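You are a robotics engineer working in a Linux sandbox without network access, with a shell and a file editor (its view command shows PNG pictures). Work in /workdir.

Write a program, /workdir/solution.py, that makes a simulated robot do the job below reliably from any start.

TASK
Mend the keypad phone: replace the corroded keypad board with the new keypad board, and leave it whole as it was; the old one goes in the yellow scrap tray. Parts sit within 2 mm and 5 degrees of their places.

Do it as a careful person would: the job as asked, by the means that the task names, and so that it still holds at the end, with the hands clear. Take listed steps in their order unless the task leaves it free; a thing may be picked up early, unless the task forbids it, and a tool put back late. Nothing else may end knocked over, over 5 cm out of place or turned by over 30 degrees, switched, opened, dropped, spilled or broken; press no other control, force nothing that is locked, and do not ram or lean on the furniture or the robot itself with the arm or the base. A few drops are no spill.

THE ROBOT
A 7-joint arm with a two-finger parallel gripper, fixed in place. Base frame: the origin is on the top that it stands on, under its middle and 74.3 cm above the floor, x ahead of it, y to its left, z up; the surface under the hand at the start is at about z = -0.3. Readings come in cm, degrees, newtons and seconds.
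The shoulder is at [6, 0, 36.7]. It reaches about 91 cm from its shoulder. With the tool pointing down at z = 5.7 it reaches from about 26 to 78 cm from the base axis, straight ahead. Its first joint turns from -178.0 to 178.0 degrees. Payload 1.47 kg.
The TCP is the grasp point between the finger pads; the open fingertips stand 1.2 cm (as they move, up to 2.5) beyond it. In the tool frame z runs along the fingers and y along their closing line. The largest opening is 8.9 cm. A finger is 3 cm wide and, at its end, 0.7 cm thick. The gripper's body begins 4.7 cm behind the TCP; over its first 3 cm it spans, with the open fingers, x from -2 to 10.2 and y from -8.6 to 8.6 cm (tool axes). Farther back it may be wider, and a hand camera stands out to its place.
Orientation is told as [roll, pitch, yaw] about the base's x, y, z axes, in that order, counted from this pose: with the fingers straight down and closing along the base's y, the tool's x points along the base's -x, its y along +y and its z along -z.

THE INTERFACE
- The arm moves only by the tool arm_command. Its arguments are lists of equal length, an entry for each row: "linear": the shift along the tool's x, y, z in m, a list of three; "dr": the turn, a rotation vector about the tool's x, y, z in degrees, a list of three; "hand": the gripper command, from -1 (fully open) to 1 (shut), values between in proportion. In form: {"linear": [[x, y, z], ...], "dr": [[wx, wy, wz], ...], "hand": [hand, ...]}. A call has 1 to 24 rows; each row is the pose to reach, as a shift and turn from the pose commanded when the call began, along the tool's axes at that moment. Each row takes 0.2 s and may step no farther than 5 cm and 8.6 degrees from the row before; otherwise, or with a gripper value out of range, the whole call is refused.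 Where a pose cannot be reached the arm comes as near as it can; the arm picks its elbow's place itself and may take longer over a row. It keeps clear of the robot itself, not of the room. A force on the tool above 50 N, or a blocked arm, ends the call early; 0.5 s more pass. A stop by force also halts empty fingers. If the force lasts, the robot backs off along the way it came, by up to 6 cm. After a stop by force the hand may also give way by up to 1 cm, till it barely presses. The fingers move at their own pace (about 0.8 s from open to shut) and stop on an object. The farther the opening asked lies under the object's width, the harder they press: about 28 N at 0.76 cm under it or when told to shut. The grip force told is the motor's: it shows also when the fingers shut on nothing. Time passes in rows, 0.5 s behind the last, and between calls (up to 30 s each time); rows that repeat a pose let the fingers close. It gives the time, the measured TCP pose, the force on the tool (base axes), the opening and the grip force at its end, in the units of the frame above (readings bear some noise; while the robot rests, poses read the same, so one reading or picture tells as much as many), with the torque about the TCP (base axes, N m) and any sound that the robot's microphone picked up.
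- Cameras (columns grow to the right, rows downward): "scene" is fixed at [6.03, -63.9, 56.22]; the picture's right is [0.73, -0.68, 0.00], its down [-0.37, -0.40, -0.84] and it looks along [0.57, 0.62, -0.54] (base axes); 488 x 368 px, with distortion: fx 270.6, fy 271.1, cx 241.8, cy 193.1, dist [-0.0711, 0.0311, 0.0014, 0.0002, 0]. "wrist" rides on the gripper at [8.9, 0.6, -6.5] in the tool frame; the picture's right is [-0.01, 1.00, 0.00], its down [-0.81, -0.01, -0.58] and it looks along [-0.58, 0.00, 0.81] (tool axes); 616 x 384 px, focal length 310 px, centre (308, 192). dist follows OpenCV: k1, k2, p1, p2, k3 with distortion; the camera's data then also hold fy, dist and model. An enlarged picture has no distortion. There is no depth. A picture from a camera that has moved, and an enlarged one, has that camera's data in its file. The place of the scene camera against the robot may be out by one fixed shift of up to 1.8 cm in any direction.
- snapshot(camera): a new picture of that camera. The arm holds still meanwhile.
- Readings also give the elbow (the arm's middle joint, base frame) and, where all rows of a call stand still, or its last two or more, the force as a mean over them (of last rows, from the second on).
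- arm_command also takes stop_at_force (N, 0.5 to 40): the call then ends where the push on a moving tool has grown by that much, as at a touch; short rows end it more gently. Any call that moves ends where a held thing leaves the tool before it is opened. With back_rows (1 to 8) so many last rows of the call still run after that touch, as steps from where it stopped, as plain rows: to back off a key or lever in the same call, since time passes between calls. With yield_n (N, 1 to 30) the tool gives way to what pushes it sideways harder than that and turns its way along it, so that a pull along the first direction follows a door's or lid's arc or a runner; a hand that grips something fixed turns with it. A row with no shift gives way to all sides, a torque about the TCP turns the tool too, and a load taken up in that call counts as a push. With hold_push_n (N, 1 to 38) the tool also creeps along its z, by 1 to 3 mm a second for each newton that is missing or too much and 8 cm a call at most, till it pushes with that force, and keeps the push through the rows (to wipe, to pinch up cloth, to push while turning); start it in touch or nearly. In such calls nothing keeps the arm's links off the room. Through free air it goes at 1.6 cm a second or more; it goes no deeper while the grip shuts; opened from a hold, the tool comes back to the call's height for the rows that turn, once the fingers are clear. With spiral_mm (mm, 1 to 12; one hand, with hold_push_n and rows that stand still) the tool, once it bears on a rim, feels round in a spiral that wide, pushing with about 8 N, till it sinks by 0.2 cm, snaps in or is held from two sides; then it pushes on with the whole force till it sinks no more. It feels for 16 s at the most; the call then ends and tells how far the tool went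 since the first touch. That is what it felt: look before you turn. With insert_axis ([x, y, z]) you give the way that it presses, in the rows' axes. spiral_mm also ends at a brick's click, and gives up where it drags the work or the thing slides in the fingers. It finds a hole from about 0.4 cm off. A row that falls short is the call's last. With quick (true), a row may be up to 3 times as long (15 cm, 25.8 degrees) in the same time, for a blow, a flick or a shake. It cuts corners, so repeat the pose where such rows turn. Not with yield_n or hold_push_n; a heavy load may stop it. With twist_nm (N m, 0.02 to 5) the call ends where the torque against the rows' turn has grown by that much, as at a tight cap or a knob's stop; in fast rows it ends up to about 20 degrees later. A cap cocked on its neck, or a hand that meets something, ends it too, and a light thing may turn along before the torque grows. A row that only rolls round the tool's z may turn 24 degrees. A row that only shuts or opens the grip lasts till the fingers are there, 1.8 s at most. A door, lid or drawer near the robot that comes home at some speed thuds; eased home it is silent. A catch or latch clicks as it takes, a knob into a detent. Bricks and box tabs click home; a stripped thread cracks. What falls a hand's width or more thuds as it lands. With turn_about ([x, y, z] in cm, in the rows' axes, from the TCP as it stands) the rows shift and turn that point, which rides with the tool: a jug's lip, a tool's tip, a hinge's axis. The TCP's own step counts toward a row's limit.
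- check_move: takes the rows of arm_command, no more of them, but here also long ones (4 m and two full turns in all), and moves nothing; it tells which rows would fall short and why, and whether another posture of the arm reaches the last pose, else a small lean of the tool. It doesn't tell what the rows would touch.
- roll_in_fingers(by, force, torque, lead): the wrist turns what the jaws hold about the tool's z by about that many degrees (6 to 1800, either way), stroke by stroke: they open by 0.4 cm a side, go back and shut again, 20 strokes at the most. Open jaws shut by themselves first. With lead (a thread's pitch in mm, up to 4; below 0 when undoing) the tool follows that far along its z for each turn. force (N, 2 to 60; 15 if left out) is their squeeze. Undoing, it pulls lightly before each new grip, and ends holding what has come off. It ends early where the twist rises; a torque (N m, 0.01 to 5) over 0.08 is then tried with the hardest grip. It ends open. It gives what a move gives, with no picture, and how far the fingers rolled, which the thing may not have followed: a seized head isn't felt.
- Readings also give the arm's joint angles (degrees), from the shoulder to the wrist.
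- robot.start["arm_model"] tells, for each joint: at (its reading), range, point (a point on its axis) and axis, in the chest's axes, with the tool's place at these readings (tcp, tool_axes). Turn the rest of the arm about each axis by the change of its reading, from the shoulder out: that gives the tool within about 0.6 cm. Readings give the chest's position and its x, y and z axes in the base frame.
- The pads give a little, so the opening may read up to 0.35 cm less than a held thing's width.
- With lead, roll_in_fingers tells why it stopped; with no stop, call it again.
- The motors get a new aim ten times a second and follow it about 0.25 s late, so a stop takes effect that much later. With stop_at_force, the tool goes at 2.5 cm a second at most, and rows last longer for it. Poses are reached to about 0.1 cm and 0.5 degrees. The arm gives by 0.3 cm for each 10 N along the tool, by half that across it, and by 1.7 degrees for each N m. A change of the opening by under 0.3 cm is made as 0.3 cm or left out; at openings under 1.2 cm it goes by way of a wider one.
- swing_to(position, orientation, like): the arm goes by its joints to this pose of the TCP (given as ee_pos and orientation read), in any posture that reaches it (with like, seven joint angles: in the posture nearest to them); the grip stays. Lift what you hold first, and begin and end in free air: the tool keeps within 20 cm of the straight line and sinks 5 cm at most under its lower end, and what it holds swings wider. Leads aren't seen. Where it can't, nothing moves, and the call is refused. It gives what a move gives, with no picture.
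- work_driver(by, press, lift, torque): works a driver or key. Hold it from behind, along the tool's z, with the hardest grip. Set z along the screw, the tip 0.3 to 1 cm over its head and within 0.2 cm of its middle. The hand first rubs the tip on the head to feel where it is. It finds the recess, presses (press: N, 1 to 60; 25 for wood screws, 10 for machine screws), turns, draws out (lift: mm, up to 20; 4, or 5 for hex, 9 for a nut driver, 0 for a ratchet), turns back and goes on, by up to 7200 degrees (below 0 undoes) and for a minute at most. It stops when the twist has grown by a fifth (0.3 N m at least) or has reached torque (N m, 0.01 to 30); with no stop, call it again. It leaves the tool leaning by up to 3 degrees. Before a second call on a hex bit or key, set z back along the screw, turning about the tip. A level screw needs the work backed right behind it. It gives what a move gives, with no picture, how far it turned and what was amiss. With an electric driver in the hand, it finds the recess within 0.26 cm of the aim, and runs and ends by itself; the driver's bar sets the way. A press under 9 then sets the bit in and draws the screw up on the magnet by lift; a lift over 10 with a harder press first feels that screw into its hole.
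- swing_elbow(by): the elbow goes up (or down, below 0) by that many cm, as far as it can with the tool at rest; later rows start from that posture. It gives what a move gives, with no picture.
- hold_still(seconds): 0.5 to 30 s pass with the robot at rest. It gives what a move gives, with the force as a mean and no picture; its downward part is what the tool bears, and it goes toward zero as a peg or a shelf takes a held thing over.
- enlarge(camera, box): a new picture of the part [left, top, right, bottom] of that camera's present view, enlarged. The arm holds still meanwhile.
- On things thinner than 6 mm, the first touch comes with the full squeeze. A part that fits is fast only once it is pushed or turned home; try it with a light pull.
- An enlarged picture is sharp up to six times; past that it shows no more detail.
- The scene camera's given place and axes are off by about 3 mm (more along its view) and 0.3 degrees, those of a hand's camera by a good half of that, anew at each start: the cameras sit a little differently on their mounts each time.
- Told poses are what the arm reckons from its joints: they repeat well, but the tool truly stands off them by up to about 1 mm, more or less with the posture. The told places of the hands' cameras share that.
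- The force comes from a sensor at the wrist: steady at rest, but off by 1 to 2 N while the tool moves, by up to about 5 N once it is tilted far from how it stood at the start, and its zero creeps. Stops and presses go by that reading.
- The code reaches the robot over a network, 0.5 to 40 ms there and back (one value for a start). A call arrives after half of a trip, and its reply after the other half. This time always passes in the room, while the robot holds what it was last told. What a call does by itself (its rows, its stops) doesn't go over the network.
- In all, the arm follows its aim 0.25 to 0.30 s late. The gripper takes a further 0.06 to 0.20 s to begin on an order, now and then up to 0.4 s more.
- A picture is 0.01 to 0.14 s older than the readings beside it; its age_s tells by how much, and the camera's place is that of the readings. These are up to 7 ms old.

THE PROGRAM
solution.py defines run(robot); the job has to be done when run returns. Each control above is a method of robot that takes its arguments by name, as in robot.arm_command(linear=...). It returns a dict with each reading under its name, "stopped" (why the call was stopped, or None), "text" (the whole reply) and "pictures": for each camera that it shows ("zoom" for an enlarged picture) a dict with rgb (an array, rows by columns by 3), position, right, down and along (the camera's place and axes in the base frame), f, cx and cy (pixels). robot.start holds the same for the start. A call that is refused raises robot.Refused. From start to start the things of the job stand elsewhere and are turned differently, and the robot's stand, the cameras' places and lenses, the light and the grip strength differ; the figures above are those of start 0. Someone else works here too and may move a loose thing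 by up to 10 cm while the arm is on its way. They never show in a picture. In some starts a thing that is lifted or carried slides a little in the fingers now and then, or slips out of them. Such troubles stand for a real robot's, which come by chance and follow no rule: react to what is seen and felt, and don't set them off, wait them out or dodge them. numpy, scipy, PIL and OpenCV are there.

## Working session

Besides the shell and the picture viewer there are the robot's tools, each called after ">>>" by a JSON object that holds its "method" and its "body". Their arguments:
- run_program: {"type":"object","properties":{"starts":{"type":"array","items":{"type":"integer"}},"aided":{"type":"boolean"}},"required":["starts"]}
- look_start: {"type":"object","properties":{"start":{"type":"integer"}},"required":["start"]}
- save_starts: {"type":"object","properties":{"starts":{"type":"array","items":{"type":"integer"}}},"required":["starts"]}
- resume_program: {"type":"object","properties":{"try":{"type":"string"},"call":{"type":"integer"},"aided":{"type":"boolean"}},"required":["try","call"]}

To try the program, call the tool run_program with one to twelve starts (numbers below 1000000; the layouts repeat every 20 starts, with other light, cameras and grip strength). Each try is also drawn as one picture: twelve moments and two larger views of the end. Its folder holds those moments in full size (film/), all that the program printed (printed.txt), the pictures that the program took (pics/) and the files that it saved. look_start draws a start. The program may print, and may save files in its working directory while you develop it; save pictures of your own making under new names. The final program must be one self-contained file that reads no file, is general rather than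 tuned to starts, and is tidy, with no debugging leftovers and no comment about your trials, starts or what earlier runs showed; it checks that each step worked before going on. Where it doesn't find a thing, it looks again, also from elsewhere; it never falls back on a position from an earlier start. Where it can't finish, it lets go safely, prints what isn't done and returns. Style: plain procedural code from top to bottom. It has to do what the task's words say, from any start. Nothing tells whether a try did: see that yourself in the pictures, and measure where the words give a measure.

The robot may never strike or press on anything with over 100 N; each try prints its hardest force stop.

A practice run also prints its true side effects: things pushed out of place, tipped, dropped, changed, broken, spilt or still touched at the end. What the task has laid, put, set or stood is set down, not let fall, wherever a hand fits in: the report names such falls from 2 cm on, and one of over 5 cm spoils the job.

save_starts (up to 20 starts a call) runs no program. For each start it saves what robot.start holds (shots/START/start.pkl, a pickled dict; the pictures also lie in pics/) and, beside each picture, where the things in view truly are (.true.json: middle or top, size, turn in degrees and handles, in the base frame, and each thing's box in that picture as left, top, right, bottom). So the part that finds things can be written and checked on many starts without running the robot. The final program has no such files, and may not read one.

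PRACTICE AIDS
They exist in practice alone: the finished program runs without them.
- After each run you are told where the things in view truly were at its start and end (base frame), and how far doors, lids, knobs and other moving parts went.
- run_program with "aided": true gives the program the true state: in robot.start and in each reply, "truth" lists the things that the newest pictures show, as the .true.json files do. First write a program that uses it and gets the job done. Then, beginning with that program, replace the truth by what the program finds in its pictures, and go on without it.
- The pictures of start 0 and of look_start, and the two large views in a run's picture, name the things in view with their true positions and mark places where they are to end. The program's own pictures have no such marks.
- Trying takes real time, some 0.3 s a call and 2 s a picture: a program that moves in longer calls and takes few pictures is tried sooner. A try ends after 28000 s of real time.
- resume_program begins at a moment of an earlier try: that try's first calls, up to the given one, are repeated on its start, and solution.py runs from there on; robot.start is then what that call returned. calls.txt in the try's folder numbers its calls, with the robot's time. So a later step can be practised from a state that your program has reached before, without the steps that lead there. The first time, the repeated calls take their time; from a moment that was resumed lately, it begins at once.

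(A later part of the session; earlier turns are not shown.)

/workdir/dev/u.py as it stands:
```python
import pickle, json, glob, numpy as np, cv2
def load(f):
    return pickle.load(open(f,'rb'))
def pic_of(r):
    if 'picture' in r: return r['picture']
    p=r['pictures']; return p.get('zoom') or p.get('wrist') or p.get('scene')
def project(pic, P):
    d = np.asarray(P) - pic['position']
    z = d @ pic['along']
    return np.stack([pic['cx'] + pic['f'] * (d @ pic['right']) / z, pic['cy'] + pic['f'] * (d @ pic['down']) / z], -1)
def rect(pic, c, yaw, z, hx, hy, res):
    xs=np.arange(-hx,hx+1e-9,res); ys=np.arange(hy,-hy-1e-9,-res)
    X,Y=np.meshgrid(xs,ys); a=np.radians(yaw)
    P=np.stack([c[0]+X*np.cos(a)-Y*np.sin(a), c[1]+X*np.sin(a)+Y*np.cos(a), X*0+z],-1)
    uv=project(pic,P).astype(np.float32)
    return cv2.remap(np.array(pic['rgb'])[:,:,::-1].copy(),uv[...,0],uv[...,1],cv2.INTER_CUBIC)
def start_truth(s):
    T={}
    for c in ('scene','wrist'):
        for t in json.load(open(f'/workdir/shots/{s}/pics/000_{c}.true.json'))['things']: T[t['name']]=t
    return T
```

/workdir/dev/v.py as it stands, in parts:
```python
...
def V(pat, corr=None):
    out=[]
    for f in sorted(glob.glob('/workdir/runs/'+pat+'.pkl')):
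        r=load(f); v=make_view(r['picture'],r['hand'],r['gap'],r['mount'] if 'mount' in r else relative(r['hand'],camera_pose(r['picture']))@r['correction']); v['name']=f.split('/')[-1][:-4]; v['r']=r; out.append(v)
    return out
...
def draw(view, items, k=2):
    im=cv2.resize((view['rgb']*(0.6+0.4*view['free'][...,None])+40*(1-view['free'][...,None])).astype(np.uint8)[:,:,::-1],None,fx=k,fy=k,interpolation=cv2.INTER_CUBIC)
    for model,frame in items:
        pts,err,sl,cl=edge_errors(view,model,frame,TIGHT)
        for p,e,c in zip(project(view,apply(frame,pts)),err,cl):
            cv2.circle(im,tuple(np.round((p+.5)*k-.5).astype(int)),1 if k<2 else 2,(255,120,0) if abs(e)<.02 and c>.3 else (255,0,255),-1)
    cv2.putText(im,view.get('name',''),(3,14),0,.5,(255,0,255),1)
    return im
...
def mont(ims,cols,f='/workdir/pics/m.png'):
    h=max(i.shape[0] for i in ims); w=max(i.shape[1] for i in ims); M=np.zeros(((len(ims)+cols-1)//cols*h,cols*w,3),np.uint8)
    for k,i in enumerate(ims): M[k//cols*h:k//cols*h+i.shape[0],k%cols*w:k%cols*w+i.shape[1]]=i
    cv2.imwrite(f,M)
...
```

```bash
cd /workdir; for s in 0 4 12 16; do echo "== $s"; bash dev/L 038_start$s EXP | cut -d' ' -f3- | sed 's/np.float64//g' | grep -v '^lean True' | cut -c1-120; done; ls runs/038_start0/pics | grep scene
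```

```text
== 0
top [.124 .124]
72 .123 .08 -.008 | .083 .7 .07 .1 | [.3 1.1 .1] 3 0 | [1.2 2. .1] 3 0 | [.1 .2 .1] 0 0
72 .083 .11 -.016 | .053 .8 .11 .7 | [.4 .8 .1] 2 0 | [1.2 1.6 .1] 2 0 | [.1 .2 .1] 0 0
72 .053 .11 .01 | .053 .3 .12 -.2 | [.4 .7 .] 1 3 | | [.1 .2 .1] 0 0
72 .123 .1 -.017 | .123 .1 .11 -.1 | [.4 1. .1] 1 0 | [1.2 1.7 .1] 1 0 | [.1 .2 .1] 0 0
72 .123 .05 -.01 | .123 .5 .04 .0 | [.1 .2 .1] 0 0 | | [.1 .2 .1] 0 0
72 .053 .09 .001 | -.017 .7 .1 -.5 | [.1 .2 .1] 0 0 | | [.1 .2 .1] 0 0
top [.103 .093]
60 .083 .132 -.004 | .123 .0 .122 2.6 | [.3 1.1 .1] 5 0 | [1.1 1.9 .1] 5 0 | [.1 .2 .1] 0 0
60 .053 .102 .024 | .053 .3 .102 .3 | [.3 .5 .1] 0 0 | [1.2 1.4 .1] 0 0 | [.1 .2 .1] 0 0
60 .083 .102 -.025 | .083 .3 .102 .4 | [.3 .6 .1] 0 0 | [1.1 1.4 .1] 0 0 | [.1 .2 .1] 0 0
60 .053 .142 .006 | -.017 .7 .132 .5 | [.3 .6 .] 2 2 | | [.1 .2 .1] 0 0
60 .123 .092 .002 | .123 .6 .092 .1 | [.4 .8 .1] 0 0 | [1.1 1.6 .1] 0 0 | [.1 .2 .1] 0 0
60 .123 .102 -.024 | .123 .7 .092 1.4 | [.4 1.2 .] 6 5 | | [.1 .6 .1] 5 0
top [.134 .134]
72 .083 .11 -.021 | -.017 1.3 .11 .4 | [.1 .2 .1] 0 0 | | [.1 .2 .1] 0 0
72 .053 .13 -.008 | .053 1.1 .1 1.5 | [.4 .8 .1] 1 0 | [1.2 1.5 .1] 1 0 | [.1 .2 .1] 0 0
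72 .053 .1 .001 | .053 .6 .1 .2 | [.4 .7 .1] 1 0 | [1.2 1.5 .1] 1 0 | [.1 .2 .1] 0 0
72 .053 .08 -.009 | .053 .3 .08 .0 | [.4 .6 .1] 0 0 | [1.1 1.4 .1] 0 0 | [.1 .2 .1] 0 0
72 .053 .12 -.018 | -.017 .0 .12 .7 | [.1 .2 .1] 0 0 | | [.1 .2 .1] 0 0
72 .053 .08 -.005 | -.017 .5 .09 .1 | [.1 .2 .1] 0 0 | | [.1 .2 .1] 0 0
top [.103 .113]
60 .053 .072 -.017 | .053 .3 .072 .2 | [.3 .5 .1] 0 0 | [.1 .2 .1] 0 0 | [.1 .2 .1] 0 0
60 .053 .102 -.024 | .053 .0 .102 -.1 | [.3 .6 .1] 0 0 | [1.2 1.4 .1] 0 0 | [.1 .2 .1] 0 0
60 .083 .092 -.014 | .083 .3 .102 .2 | [.1 .2 .1] 0 0 | | [.1 .2 .1] 0 0
60 .083 .142 -.013 | .053 .3 .112 .2 | [.4 .9 .1] 3 0 | [1.1 1.7 .1] 3 0 | [.1 .2 .1] 0 0
60 .053 .082 -.016 | .053 .0 .092 -.1 | [.1 .2 .1] 0 0 | | [.1 .2 .1] 0 0
60 .123 .102 .023 | .123 .2 .062 .5 | [.5 1.2 .1] 5 0 | [1.2 1.9 .1] 5 0 | [.1 .2 .1] 0 0
== 4
top [.049 .019]
72 .069 .099 .013 | .019 1.2 .099 .0 | [.2 1.1 -.] 8 0 | [1. 1.8 -.] 8 0 | [-. .5 -.] 4 0
72 .069 .129 -.018 | .069 .8 .109 .7 | [.3 1.1 -.] 7 0 | [1.2 1.9 -.] 7 0 | [-. .5 -.] 4 0
72 .099 .139 -.017 | .069 .1 .089 .1 | [.3 1.4 -.] 13 0 | [1.1 2.2 -.] 13 0 | [-. .5 -.] 5 0
72 .069 .059 -.008 | .069 .1 .059 .1 | [-. .5 -.] 4 0 | [-. .5 -.] 4 0 | [-. .5 -.] 4 0
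72 .099 .129 .002 | .069 .2 .079 .0 | [.4 1.5 -.] 10 0 | [1.2 2.3 -.] 10 0 | [-. .1 -.] 0 0
72 .099 .109 .023 | .069 .7 .089 .3 | [.3 1.1 -.] 6 0 | [1. 1.8 -.] 6 0 | [-. .1 -.] 0 0
top [.019 .029]
60 .069 .109 .004 | .019 1.1 .099 .2 | [.3 .7 -.] 0 0 | [1.1 1.5 -.] 0 0 | [-. .1 -.] 0 0
60 .069 .119 -.016 | .019 .4 .099 .1 | [.2 .5 -.] 0 0 | [1.1 1.4 -.] 0 0 | [-. .1 -.] 0 0
60 .099 .059 .025 | .099 .2 .059 .0 | [-. .1 -.] 0 0 | | [-. .1 -.] 0 0
60 .099 .069 -.025 | .099 .1 .079 -.3 | [.2 .7 -.] 0 0 | [1.1 1.5 -.] 0 0 | [-. .1 -.] 0 0
60 .069 .129 .004 | .669 .1 .069 .5 | [.3 1. -.] 6 0 | [1.1 1.9 -.] 6 0 | [-. .4 -.] 5 0
60 .069 .119 -.005 | .019 1.2 .119 .2 | [.4 .9 -.] 5 0 | [1.2 1.8 -.] 5 0 | [-. .1 -.] 0 0
top [.039 .039]
72 .069 .114 .003 | .019 .4 .094 .6 | [.3 .8 -.] 3 0 | [1. 1.5 -.] 3 0 | [-. .1 -.] 0 0
72 .099 .134 .002 | .069 1.3 .114 .9 | [.3 1.2 -.] 11 5 | | [-. .1 -.] 0 0
72 .069 .114 .022 | .069 .8 .114 .1 | [.3 .9 -.] 3 0 | [1. 1.6 -.] 3 0 | [-. .1 -.] 0 0
72 .099 .124 .012 | .069 1.1 .114 .7 | [.4 .8 -.] 0 0 | [1.2 1.7 -.] 0 0 | [-. .1 -.] 0 0
72 .099 .064 .002 | .069 .5 .074 .1 | [.3 .7 -.] 0 0 | [-. .5 -.] 5 0 | [-. .5 -.] 4 0
72 .099 .074 -.007 | .069 .3 .084 -.2 | [.4 1.1 -.] 5 0 | [1.2 1.8 -.] 5 0 | [-. .1 -.] 0 0
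top [.029 .029]
60 .099 .074 .014 | .099 .0 .074 .1 | [-. .1 -.] 0 0 | | [-. .1 -.] 0 0
60 .099 .124 .014 | .069 .7 .114 .7 | [.3 .8 -.] 1 0 | [1.1 1.6 -.] 1 0 | [-. .1 -.] 0 0
60 .099 .114 .014 | .099 .0 .114 .2 | [.3 .7 -.] 0 0 | [1.1 1.5 -.] 0 0 | [-. .1 -.] 0 0
60 .069 .114 -.026 | -.051 .0 .164 .3 | [-. .5 -.] 5 0 | [-. .5 -.] 5 0 | [-. .5 -.] 5 0
60 .069 .074 -.006 | .019 .5 .074 -.1 | [.3 .9 -.] 5 0 | [1.1 1.7 -.] 5 0 | [-. .1 -.] 0 0
60 .069 .084 .014 | .069 .4 .074 .1 | [-. .5 -.] 6 0 | [-. .1 -.] 0 0 | [-. .1 -.] 0 0
== 12
top [.035 .045]
72 .11 .16 .019 | .14 .6 .13 2.1 | [.5 1. .] 2 0 | [1.2 1.8 .] 2 0 | [-. .2 .] 0 0
72 .05 .12 -.009 | .02 .2 .09 .0 | [.4 .8 .] 4 0 | [1.1 1.6 .] 4 0 | [-. .1 .] 0 0
72 .05 .08 .019 | .05 .6 .08 -.1 | [.4 .8 .] 3 0 | [1.2 1.6 .] 3 0 | [-. .1 .] 0 0
72 .05 .13 -.023 | -.03 1.2 .11 .1 | [-. .2 .] 0 0 | | [-. .1 .] 0 0
72 .05 .05 -.009 | .05 .1 .04 -.1 | [-. .1 .] 0 0 | | [-. .1 .] 0 0
72 .05 .1 -.024 | .02 .4 .1 .5 | [.3 .6 .] 1 0 | [1.1 1.4 .] 1 0 | [-. .1 .] 0 0
top [.015 .035]
60 .11 .126 -.015 | .11 .6 .106 .8 | [.4 1.1 .] 6 0 | [1.1 1.8 .] 6 0 | [-. .2 .] 0 0
60 .11 .086 -.008 | .05 .6 .086 .5 | [.3 .7 .] 0 0 | [1.1 1.5 .] 0 0 | [-. .2 .] 0 0
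60 -2.86 .046 .007 | .11 .1 .066 2.7 | [-. .1 .] 0 0 | | [-. .1 .] 0 0
60 .05 .136 .007 | .75 6.3 .066 2.8 | [.3 1. .] 6 7 | | [-. .2 .] 0 0
60 .05 .156 -.015 | -.17 5.3 .216 .0 | [.4 .5 .3] 0 0 | | [-. .2 .] 0 0
60 .11 .076 .007 | .11 .3 .076 -.1 | [.4 .8 .] 0 0 | [1.1 1.6 .] 0 0 | [-. .2 .] 0 0
top [.045 .045]
72 .05 .105 .019 | .02 .8 .105 .1 | [.4 .6 .] 0 0 | [1.2 1.5 .] 0 0 | [-. .1 .] 0 0
72 .05 .125 -.009 | .02 1.5 .125 .0 | [.4 .8 .] 0 0 | [1.1 1.5 .] 0 0 | [-. .1 .] 0 0
72 .05 .085 -.016 | .05 .0 .035 1.0 | [-. .1 .] 0 0 | | [-. .1 .] 0 0
72 .05 .075 -.023 | .05 .3 .075 -.3 | [.3 .6 .] 0 0 | [1.1 1.4 .] 0 0 | [-. .1 .] 0 0
72 .05 .145 .019 | -.03 .2 .085 -.5 | [-. .2 .] 0 0 | | [-. .2 .] 0 0
72 -2.86 .135 .019 | .02 .0 .145 1.9 | [-. .2 .] 0 0 | | [-. .2 .] 0 0
top [.035 .035]
60 .05 .116 -.008 | .02 .4 .106 .2 | [.3 .5 .] 0 0 | [1.1 1.4 .] 0 0 | [-. .1 .] 0 0
60 .05 .086 -.022 | .05 .2 .086 .2 | [.4 .6 .] 0 0 | [1.2 1.4 .] 0 0 | [-. .2 .] 0 0
60 .05 .136 .007 | .05 .5 .106 .3 | [.4 .8 .] 1 0 | [1.1 1.6 .] 1 0 | [-. .1 .] 0 0
60 -2.86 .096 .013 | .14 .1 .106 .1 | [.3 .8 .] 0 0 | [1.1 1.5 .] 0 0 | [-. .2 .] 0 0
60 .05 .046 .007 | .02 .3 .046 -.1 | [-. .1 .] 0 0 | | [-. .1 .] 0 0
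60 .11 .126 -.008 | .11 .1 .116 .2 | [.3 .7 .] 0 0 | [1.1 1.5 .] 0 0 | [-. .2 .] 0 0
== 16
top [-.067 -.057]
72 .12 .098 .017 | .15 .1 .098 2.1 | [.3 1.1 -.] 6 3 | | [-.1 .4 -.] 5 0
72 .09 .078 .01 | .09 .5 .078 .2 | [.3 1. -.] 5 0 | [1. 1.8 -.] 5 0 | [-.1 .1 -.] 0 0
72 .09 .068 .017 | .09 .3 .078 -.3 | [.3 .7 -.] 0 0 | [1. 1.4 -.] 0 0 | [-.1 .1 -.] 0 0
72 .12 .138 -.018 | .15 2.1 .088 .1 | [.2 1. -.] 6 2 | | [-.1 .1 -.] 0 0
72 .09 .108 .003 | .12 .6 .108 .4 | [-.1 .1 -.] 0 0 | | [-.1 .1 -.] 0 0
72 -2.79 .098 .023 | -.01 .1 .108 -.7 | [-.1 .1 -.] 0 0 | | [-.1 .1 -.] 0 0
top [-.047 -.047]
60 .09 .072 .007 | .09 .3 .082 .2 | [.3 .6 -.] 0 0 | [1.1 1.5 -.] 0 0 | [-.1 . -.] 0 0
60 .02 .112 -.005 | .02 .1 .112 .7 | [-.1 . -.] 0 0 | | [-.1 . -.] 0 0
60 .09 .052 -.021 | .09 .1 .052 .0 | [-.1 . -.] 0 0 | | [-.1 . -.] 0 0
60 .12 .092 .015 | .12 .3 .072 -.4 | [.3 .7 -.] 0 0 | [1. 1.4 -.] 0 0 | [-.1 .1 -.] 0 0
60 .12 .092 .021 | .09 .9 .082 .7 | [. 1.8 -.] 17 5 | | [-.1 .4 -.] 4 0
60 .09 .062 -.021 | .09 .2 .062 -.5 | [.3 1. -.] 5 0 | [1. 1.7 -.] 4 0 | [-.1 . -.] 0 0
top [-.027 -.037]
72 -2.73 .098 -.005 | .09 .0 .108 -.1 | [.2 .6 -.] 0 0 | [1. 1.3 -.] 0 0 | [-.1 . -.] 0 0
72 .09 .128 -.018 | .02 .0 .128 1.2 | [.2 .5 -.] 0 0 | [1.1 1.3 -.] 0 0 | [-.1 . -.] 0 0
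72 .09 .128 .016 | .02 .3 .138 .1 | [.3 .7 -.] 2 0 | [1.1 1.5 -.] 2 0 | [-.1 . -.] 0 0
72 .09 .108 -.019 | .02 .8 .108 -.1 | [.3 .5 -.] 0 0 | [1.1 1.4 -.] 1 0 | [-.1 .1 -.] 0 0
72 .09 .078 -.012 | .09 .0 .068 .7 | [-.1 . -.] 0 0 | | [-.1 . -.] 0 0
72 .09 .118 .018 | .09 .4 .138 -.5 | [.3 1.1 -.] 9 0 | [1. 1.9 -.] 9 0 | [-.1 . -.] 0 0
top [-.047 -.047]
60 -2.73 .082 .008 | .09 .0 .082 .0 | [.3 .6 -.] 0 0 | [1. 1.4 -.] 0 0 | [-.1 .1 -.] 0 0
60 .09 .062 -.014 | .09 .3 .072 -.2 | [.3 .6 -.] 0 0 | [1. 1.3 -.] 0 0 | [-.1 .1 -.] 0 0
60 .09 .062 .001 | .09 .1 .062 .1 | [-.1 . -.] 0 0 | | [-.1 . -.] 0 0
60 .09 .112 -.02 | .02 .8 .102 .4 | [.2 .5 -.] 1 2 | | [-.1 .1 -.] 0 0
60 .12 .142 -.006 | .12 1.2 .112 1.5 | [.3 1. -.] 4 6 | | [-.1 .1 -.] 0 0
60 .09 .102 .008 | .09 .0 .102 -.2 | [.2 .6 -.] 0 0 | [1. 1.3 -.] 0 0 | [-.1 . -.] 0 0
000_scene.json
000_scene.png
215_scene.json
215_scene.png
```

```bash
cd /workdir; python - <<'E'
import cv2,glob,numpy as np
ims=[]
for s in (0,4,12,16):
    f=sorted(glob.glob(f'runs/038_start{s}/pics/*scene.png'))[-1]; ims.append(cv2.resize(cv2.imread(f),None,fx=1.4,fy=1.4,interpolation=cv2.INTER_CUBIC))
cv2.imwrite('pics/m.png',np.vstack([np.hstack(ims[:2]),np.hstack(ims[2:])]))
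E
for s in 0 4 12 16; do bash dev/L 038_start$s | grep -A1 'EXP lean' | sed -n '2p;5p' ; done
```

```text
[182|43] [110.9, 79.6, -37.7, 136.4, 70.3, -34.3, 40.2] [-1.6, 28.8, 37.91]
[357|58] [102.2, 63.8, -38.9, 142.9, 51.5, -33.5, 42.1] [3.29, 28.2, 46.01]
[179|40] [112.4, 82.0, -40.0, 139.2, 59.0, -35.8, 51.2] [-2.12, 28.59, 36.79]
[382|58] [102.8, 65.3, -41.3, 144.4, 41.2, -36.1, 49.4] [3.09, 28.32, 45.28]
[172|40] [-82.9, 90.7, 46.9, 146.9, -40.1, -26.1, -78.8] [13.4, -28.59, 32.81]
[440|56] [-69.7, 71.9, 50.1, 149.9, -25.3, -32.0, -70.7] [19.79, -25.67, 42.6]
[243|63] [62.1, 88.3, -48.7, 130.8, 44.5, -32.4, 59.7] [23.2, 24.09, 34.09]
[481|77] [51.8, 70.4, -47.3, 134.1, 28.7, -32.9, 54.3] [26.81, 20.21, 43.19]
```

View /workdir/pics/m.png

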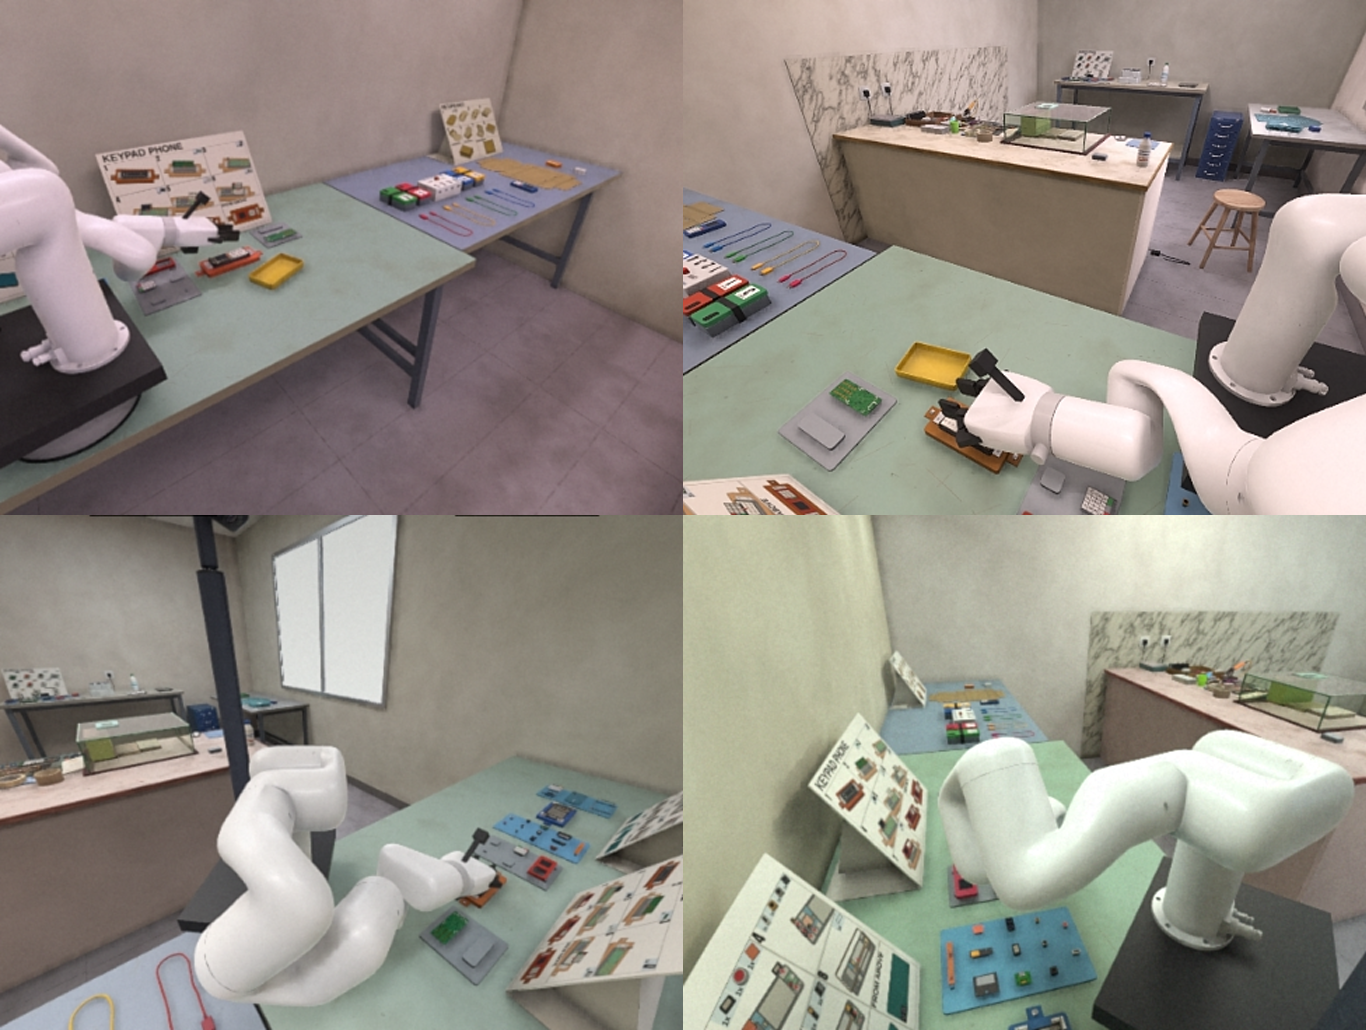

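```bash
cd /workdir/dev; cat t_reach.py; python - <<'E'
from v import *
from u import start_truth
r=load('/workdir/shots/0/start.pkl'); m=r['arm_model']
print(m)
for s in range(20):
    T=start_truth(s); p=T.get('red front shell'); M=T.get('spare parts mat'); tr=T.get('yellow scrap tray'); nb=T.get('new keypad board'); lf=T.get('keypad phone leaflet')
    f=lambda t:(None if t is None else (*(t.get('centre') or t.get('top'))[:2],t['yaw']))
    print(s,f(p),'mat',f(M),'tray',f(tr),'nb',f(nb),'leaf',f(lf))
E
```

```text
from v import *
from u import start_truth
for s in range(20):
    T=start_truth(s)
    if s==0: print({k:list(v.items())[:6] for k,v in T.items() if 'mat' in k or 'tray' in k})
    def F(n):
        if n not in T: return None
        t=T[n]; v=list(t.values()); return pose(*v[1], v[3])
    def d(f): return '   --     ' if f is None else f"r{np.hypot(f[0,3]-6,f[1,3]):3.0f} w{wrist_angle(f):5.0f}"
    ph=F('red front shell'); m=F('spare parts mat')
    out=[s, 'ph',d(ph)]
    if m is not None and ph is not None:
        m=pose(*m[:3,3],angles(ph)[0])
        out+=['mat',relative(ph,m)[:2,3].round()]+[d(m@pose(*p['rest'])) for p in PARTS.values() if 'rest' in p]
    nb=F('new keypad board'); tr=F('yellow scrap tray')
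    out+=['nb',d(nb), None if nb is None or ph is None else P(relative(ph,nb))[[0,1,3]].round(),'tr',d(tr), None if tr is None or ph is None else P(relative(ph,tr))[[0,1,3]].round()]
    print(*out)
{'at': [55.39, -15.54, 7.48, 132.66, 2.29, 62.84, -118.43], 'range': [[-175.0, 175.0], [-116.0, 118.0], [-175.0, 175.0], [-3.0, 181.0], [-175.0, 175.0], [-95.0, 178.0], [-175.0, 175.0]], 'point': [[6.0, 0.0, 0.0], [6.0, 0.0, 0.0], [1.54, -6.46, 28.23], [3.83, -1.94, 29.63], [19.75, 28.1, 20.84], [19.75, 28.1, 20.84], [23.36, 34.77, 11.13]], 'axis': [[0.0, 0.0, 1.0], [-0.823, 0.5681, 0.0], [-0.1522, -0.2205, 0.9635], [-0.8872, 0.4601, -0.0349], [0.4234, 0.7819, -0.4575], [-0.8792, 0.4765, 0.0007], [-0.0012, -0.0007, -1.0]], 'slides': [False, False, False, False, False, False, False], 'tcp': [23.34, 34.76, -3.85], 'tool_axes': [[-1.0, 0.0005, 0.0012], [0.0005, 1.0, -0.0007], [-0.0012, -0.0007, -1.0]]}
0 (45.3, 23.8, -6.0) mat (26.5, 26.6, -6.0) tray (52.1, 10.1, 15.0) nb (64.6, 26.2, -6.0) leaf (47.9, 49.7, -6.0)
1 (52.4, 20.2, -128.0) mat None tray (35.1, 20.5, -151.0) nb (42.1, 1.3, -133.0) leaf None
2 (44.5, 12.9, -138.0) mat None tray (22.1, 6.6, -116.0) nb (31.5, -3.5, -141.0) leaf (62.1, -6.6, -139.0)
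3 (46.4, 21.9, -129.0) mat (59.1, 36.1, -129.0) tray (26.1, 23.4, -117.0) nb (35.0, 3.2, -128.0) leaf None
4 (45.6, 24.7, -1.0) mat None tray (60.2, 16.4, 10.0) nb (68.7, 28.7, -1.0) leaf None
5 (49.3, 19.6, -134.0) mat None tray (29.6, 29.8, -161.0) nb (36.7, 3.0, -132.0) leaf None
6 (40.6, 8.3, -140.0) mat (55.7, 19.9, -140.0) tray (25.9, 10.2, -137.0) nb (26.8, -6.6, -139.0) leaf None
7 (51.0, 11.9, -132.0) mat (64.4, 25.5, -132.0) tray (34.5, 15.0, 180.0) nb (39.9, -6.3, -127.0) leaf (72.0, -6.0, -131.0)
8 (45.0, 26.4, 3.0) mat (25.9, 26.5, 3.0) tray (63.7, 10.3, 19.0) nb (64.9, 32.1, 8.0) leaf (43.6, 53.1, 2.0)
9 (43.2, 8.8, -137.0) mat (57.7, 21.2, -137.0) tray (24.6, 10.4, -156.0) nb (32.2, -7.2, -137.0) leaf (59.8, -12.7, -135.0)
10 (43.2, 19.3, -130.0) mat (56.1, 33.3, -130.0) tray (20.7, 18.7, -162.0) nb (32.6, 2.7, -127.0) leaf (63.5, 2.7, -129.0)
11 (48.6, 15.1, -134.0) mat (62.5, 28.1, -134.0) tray (32.9, 20.3, -136.0) nb (36.2, -2.9, -141.0) leaf (74.0, 1.8, -136.0)
12 (54.1, 12.6, -136.0) mat (68.4, 25.2, -136.0) tray (28.5, 9.0, -140.0) nb (42.3, -1.8, -137.0) leaf None
13 (49.4, 19.3, -131.0) mat None tray (27.5, 11.4, -131.0) nb (36.3, -1.9, -138.0) leaf (70.0, 1.3, -131.0)
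14 (45.2, 23.1, -130.0) mat (58.2, 37.0, -130.0) tray (26.1, 12.5, -135.0) nb (36.8, 6.7, -128.0) leaf (68.4, 8.0, -130.0)
15 (50.0, 21.8, -7.0) mat None tray (69.0, 4.3, -27.0) nb (71.1, 22.1, -3.0) leaf None
16 (58.2, -12.3, -44.0) mat None tray (61.2, -33.5, -42.0) nb (72.5, -22.7, -40.0) leaf None
17 (49.7, 13.8, -136.0) mat (64.2, 26.1, -136.0) tray (31.9, 19.5, -118.0) nb (38.5, -0.3, -133.0) leaf (64.2, -9.7, -135.0)
18 (49.5, 10.5, -139.0) mat (64.5, 22.1, -139.0) tray (37.4, 16.3, -125.0) nb (29.7, -3.9, -155.0) leaf (66.9, -10.0, -140.0)
19 (44.8, 20.8, -130.0) mat (57.8, 34.8, -130.0) tray (24.0, 25.1, -165.0) nb (31.7, -0.5, -137.0) leaf (66.8, 5.3, -131.0)
```

```bash
cd /workdir; bash dev/L 035_start1 | tail -14; echo; bash dev/L 035_start16 'earp' | tail -7; echo; bash dev/L 035_start5 | tail -24; bash dev/L 035_start6 hunt; cat runs/035_start2/printed.txt | tail -5; bash dev/L 035_start2; cat runs/035_start2/calls.txt | cut -c1-200
```

```text
[554|97] measure new board 3 [.012 .006 .006 .089] .77 free [.013 .006 .002 .09 -.072 .18] .77 bow .0
[554|97] LOCATE new board [.012 .006 .006 .089 -. .] .77
[554|97] TRUE new keypad board [52.4, 20.1, 2.5] [10.8, 4.1, .5] -128.0 0 [2.2, 2.7]
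[554|97] TRUE corroded keypad board [35.1, 20.5, .4] [10.8, 4.1, .5] -152.0 0 [.1, .6]
[554|97] TRANSFER new board 0 [.012 .006 .003 .089 -. .]
[563|100] measure earpiece 3 [-.055 -.008 .089 -.149] .63 free [-.054 . .07 .636 2.344 1.343] .65 bow .0
[563|100] LOCATE earpiece [-.055 -.008 .089 -.149 . .] .63
[563|100] TRUE oblong earpiece [60.4, 36.5, .4] [.7, 1.4, .4] -128.0 0 [.2, .6]
[576|100] miss [-.012 .01 .02 .219 -. -.257] [30.5, 70.0, 8.0, 54.8, -11.5, 66.5, -12.2]
[577|100] grip .289 .017 [59.94, 35.96, 3.18] [-.3, -11.0, -128.6] F [-.2, .2, .2] gap 1.16 grip .1 []
[577|100] PICK FAILED
[589|103] measure earpiece 3 [.834 -.16 .007 -5.955] .0 free [.836 -.159 .008 -5.912 -. -.01] .0 bow .0
[589|103] LOCATE earpiece [.834 -.16 .007 -5.955 -. .] .0
[589|103] TRUE oblong earpiece [57.3, 38.4, .4] [.7, 1.4, .4] -127.0 0 [.2, .6]

[796|147] measure earpiece 3 [-.045 .011 -.003 .244] .81 free [-.057 .014 .003 .356 1.565 .145] .82 bow .0
[796|147] LOCATE earpiece [-.045 .011 -.003 .244 . .] .81
[796|147] TRUE oblong earpiece [42.6, -2.5, .1] [.6, 1.3, .3] -43.0 0 [-.1, .3]
[796|147] TRANSFER earpiece 0 [-.045 .011 -.002 .244 . .]
[901|166] measure earpiece 3 [.783 .566 -.001 -4.088] .03 free [.783 .566 .005 -4.1 -.639 .151] .03 bow .0
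[901|166] LOCATE earpiece [.783 .566 -.001 -4.088 -. -.] .03
[901|166] TRUE oblong earpiece [41.7, -6.5, .1] [.6, 1.3, .3] -43.0 0 [-.1, .3]

[115|30] LOCATE front shell [-.019 -.005 .194 -.466 .001 .] .74
[115|30] TRUE red front shell [68.7, 27.2, 1.4] [10.4, 4.4, .9] -135.0 0 [1.0, 1.8]
[115|30] TRANSFER front shell 0 [-.019 -.005 .194 -.466 .001 .]
[124|33] measure keymat 3 [-.029 -.03 .03 .537] .74 free [-.043 -.029 .046 .535 .479 .32] .74 bow .0
[124|33] LOCATE keymat [-.029 -.03 .03 .537 . .] .74
[124|33] TRUE rubber keymat [47.5, 17.8, 2.4] [4.3, 3.5, .4] -134.0 0 [2.2, 2.6]
[127|33] rehearsed 0 2.976 2.99
[159|33] miss [-.018 .038 -.007 .077 -. -.1] [17.3, 29.9, 4.9, 131.5, -7.3, 18.8, -17.9]
[160|33] grip .046 .003 [47.39, 17.71, 4.87] [-.1, .1, -133.6] F [.6, .0, -.2] gap 2.99 grip .0 []
[162|34] measure display 1 [-.023 .006 -. .19] .87 free [-.016 .008 -.017 .226 .134 .256] .88 bow .0
[165|35] measure display 1 [.023 -.008 -. -.048] .87 free [.019 -.01 .009 -.002 .14 .277] .87 bow .0
[168|36] measure display 1 [.02 . -. -.037] .86 free [.02 .001 -.003 -.016 .211 .176] .86 bow .0
[171|37] measure keymat 1 [-.287 .01 . -.054] .37 free [-.341 .011 .066 .04 6.613 .165] .64 bow .0
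[171|37] up [47.4, 17.7, 5.91] [-.1, .1, -133.6] F [.5, -.3, -.3] gap 2.99 grip .0 []
[171|37] TRUE rubber keymat [47.5, 17.8, 2.4] [4.3, 3.5, .4] -134.0 0 [2.2, 2.6]
[177|38] measure keymat 1 [.426 -.285 . 7.74] .13 free [.357 -.293 .043 7.794 -.098 -.08] .14 bow .0
[177|38] LOST
[177|38] TRUE rubber keymat [47.5, 17.8, 2.4] [4.3, 3.5, .4] -134.0 0 [2.2, 2.6]
[178|38] hover [-.038 .075 .493 .003 .413 -.099] [29.5, 79.0, 4.6, 36.4, -6.4, 70.7, -12.7]
[179|38] down [65.42, 35.17, 3.64] [-.1, -6.1, -134.2] F [.4, -.1, -.1] gap 2.99 grip .0 []
[180|38] at [-.037 .103 -.007 .003 .413 -.099]
[191|41] measure keymat 3 [.136 -.192 -.229 -.95] .11 free [.225 -.181 -.35 -.848 -.413 -.442] .13 bow .0
[191|41] LOCATE keymat [.136 -.192 -.229 -.95 . .] .11
[191|41] TRUE rubber keymat [47.5, 17.8, 2.4] [4.3, 3.5, .4] -134.0 0 [2.2, 2.6]
[8|3] hunt phone .72 .93 [40.34 8.475 1.8 -140.]
[47|13] hunt spare mat .85 .9 [55.656 19.941 .695 -139.686]
[51|15] hunt scrap tray .74 .58 [63.45 35.169 -.433 130.314]
[53|16] hunt scrap tray .74 .58 [63.45 35.169 -.433 -49.686]
[59|18] hunt scrap tray .94 .98 [25.774 10.261 -.433 -137.039]
[65|20] hunt new board .47 .34 [43.51 -15.957 .628 -142.033]
[67|21] hunt new board .42 .33 [72.157 1.828 .628 34.967]
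[73|23] hunt new board .42 .41 [27.849 10.166 .628 43.988]
[75|24] hunt new board .41 .38 [56.909 -6.276 .628 33.967]
[81|26] hunt new board .46 .42 [55.607 -3.71 .628 -146.359]
[83|27] hunt new board .41 .38 [79.584 22.555 .628 -142.686]
[85|28] hunt new board .4 .38 [55.24 -3.009 .628 -150.38]
[91|30] hunt new board .38 .38 [25.346 13.476 .628 -138.012]
[93|31] hunt new board .34 .4 [25.561 13.506 .628 49.661]
[99|33] hunt new board .41 .34 [30.875 -11.991 .628 -140.012]
[101|34] hunt new board .37 .36 [43.463 -18.339 .628 -139.686]
[107|36] hunt new board .43 .41 [59.559 -3.998 .628 36.641]
[109|37] hunt new board .43 .45 [60.733 -3.054 .628 -143.686]
[111|38] hunt new board .42 .45 [60.68 -3.099 .628 -143.686]
[117|40] hunt new board .42 .39 [79.707 42.372 .628 136.824]
[119|41] hunt new board .37 .39 [80.144 42.278 .628 131.477]
[121|42] hunt new board .35 .4 [79.859 42.069 .628 -44.849]
[127|44] hunt new board .35 .41 [47.355 26.59 .628 44.661]
[129|45] hunt new board .34 .29 [47.135 26.466 .628 -137.339]
[131|46] hunt new board .28 .29 [-30.913 39.445 .628 -139.359]
           ~~~~~~~~~~~~^^
Refused: it found no way there; nothing moved
1 1.0 s hold_still
2 1.0 s snapshot
3 2.2 s arm_commandsed: can't read /workdir/runs/035_start2/log.txt: No such file or directory
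```

```bash
cd /workdir; bash dev/L 038_start0 'EXP [67]' | head -4 | cut -c1-20; bash dev/L 038_start12 'EXP [67]' | head -2 | cut -c1-20; cat runs/03[58]*/log.txt | grep -B1 STOPPED | grep -v '^--' | cut -d' ' -f2- | sed 's/  */ /g' | awk '/STOPPED/{ match($0,/stopped in row [0-9]+: .*/); print prev " => " substr($0,RSTART+11,34)} {prev=$1" "$2}' | sed 's/[-0-9.\[]*  *=>/ =>/' | sort | uniq -c; cd dev; python - <<'E'
from v import *
vs=V('038_start0/04[4-9]_*')+V('038_start0/05[01]_*')+V('038_start12/04[1-4]_*')
mont([draw(v,[],.7) for v in vs],3)
r=load('/workdir/shots/2/start.pkl'); print(r['ee_pos'],r['orientation'],r['joint angles'])
for s in range(20): r=load(f'/workdir/shots/{s}/start.pkl'); print(s,r['ee_pos'],r['orientation'],r['joint angles'][-2:], end=' | ')
E
```

```text
[229|46] EXP 72 .123
[256|49] EXP 72 .083
[278|51] EXP 72 .053
[305|54] EXP 72 .123
[223|43] EXP 72 .11 
[247|46] EXP 72 .05 
      1 STOPPED [46.98, => row 4: the held thing left the too
      2 TRUE corroded => row 17: the held thing left the to
      1 miss  => row 1: the held thing left the too
     13 miss  => row 4: the held thing left the too
      1 rehearsed  => row 2: the held thing left the too
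      1 rehearsed  => row 3: the held thing left the too
      4 rehearsed  => row 4: the held thing left the too
[43.86, -17.41, 33.64] [0.0, 0.0, 0.0] [-51.1, -11.4, 24.8, 126.4, 5.3, 64.1, 151.0]
0 [23.33, 34.76, 32.86] [0.0, 0.1, 0.0] [62.8, -118.4] | 1 [30.97, 39.55, 30.7] [0.0, 0.0, 0.0] [59.7, -122.2] | 2 [43.86, -17.41, 33.64] [0.0, 0.0, 0.0] [64.1, 151.0] | 3 [28.67, 39.35, 26.94] [0.0, 0.0, 0.0] [53.3, -119.9] | 4 [45.79, -7.05, 30.54] [-0.1, -0.1, 0.2] [81.1, 129.7] | 5 [18.77, 38.18, 27.43] [0.0, 0.0, 0.0] [53.2, -109.4] | 6 [31.12, 19.66, 26.93] [0.0, 0.0, 0.0] [54.4, -137.9] | 7 [40.07, 12.34, 35.03] [0.0, 0.0, 0.0] [72.0, -139.5] | 8 [16.7, 32.19, 28.45] [0.0, -0.1, 0.0] [56.2, -110.8] | 9 [39.77, 15.99, 31.99] [0.0, 0.0, 0.0] [64.5, -138.3] | 10 [37.08, 13.38, 23.74] [0.1, -0.2, 0.2] [49.8, -139.7] | 11 [49.04, 21.11, 26.51] [0.0, 0.0, 0.0] [53.6, -152.2] | 12 [36.0, 31.9, 27.34] [0.0, 0.0, 0.1] [53.4, -133.6] | 13 [44.36, -13.16, 33.73] [0.1, 0.0, 0.0] [84.1, 122.8] | 14 [48.1, 23.25, 27.96] [0.0, 0.0, -0.1] [55.9, -149.4] | 15 [39.69, -5.3, 34.54] [0.0, 0.0, 0.0] [83.3, 134.4] | 16 [29.5, -34.99, 32.91] [0.0, 0.0, 0.0] [62.6, 123.4] | 17 [47.34, 0.07, 24.89] [0.0, 0.0, -0.1] [64.7, -144.9] | 18 [53.14, -4.97, 24.34] [0.1, 0.0, -0.1] [66.5, -151.8] | 19 [42.95, 28.79, 31.44] [0.0, 0.0, -0.1] [61.0, -141.9] | 
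```

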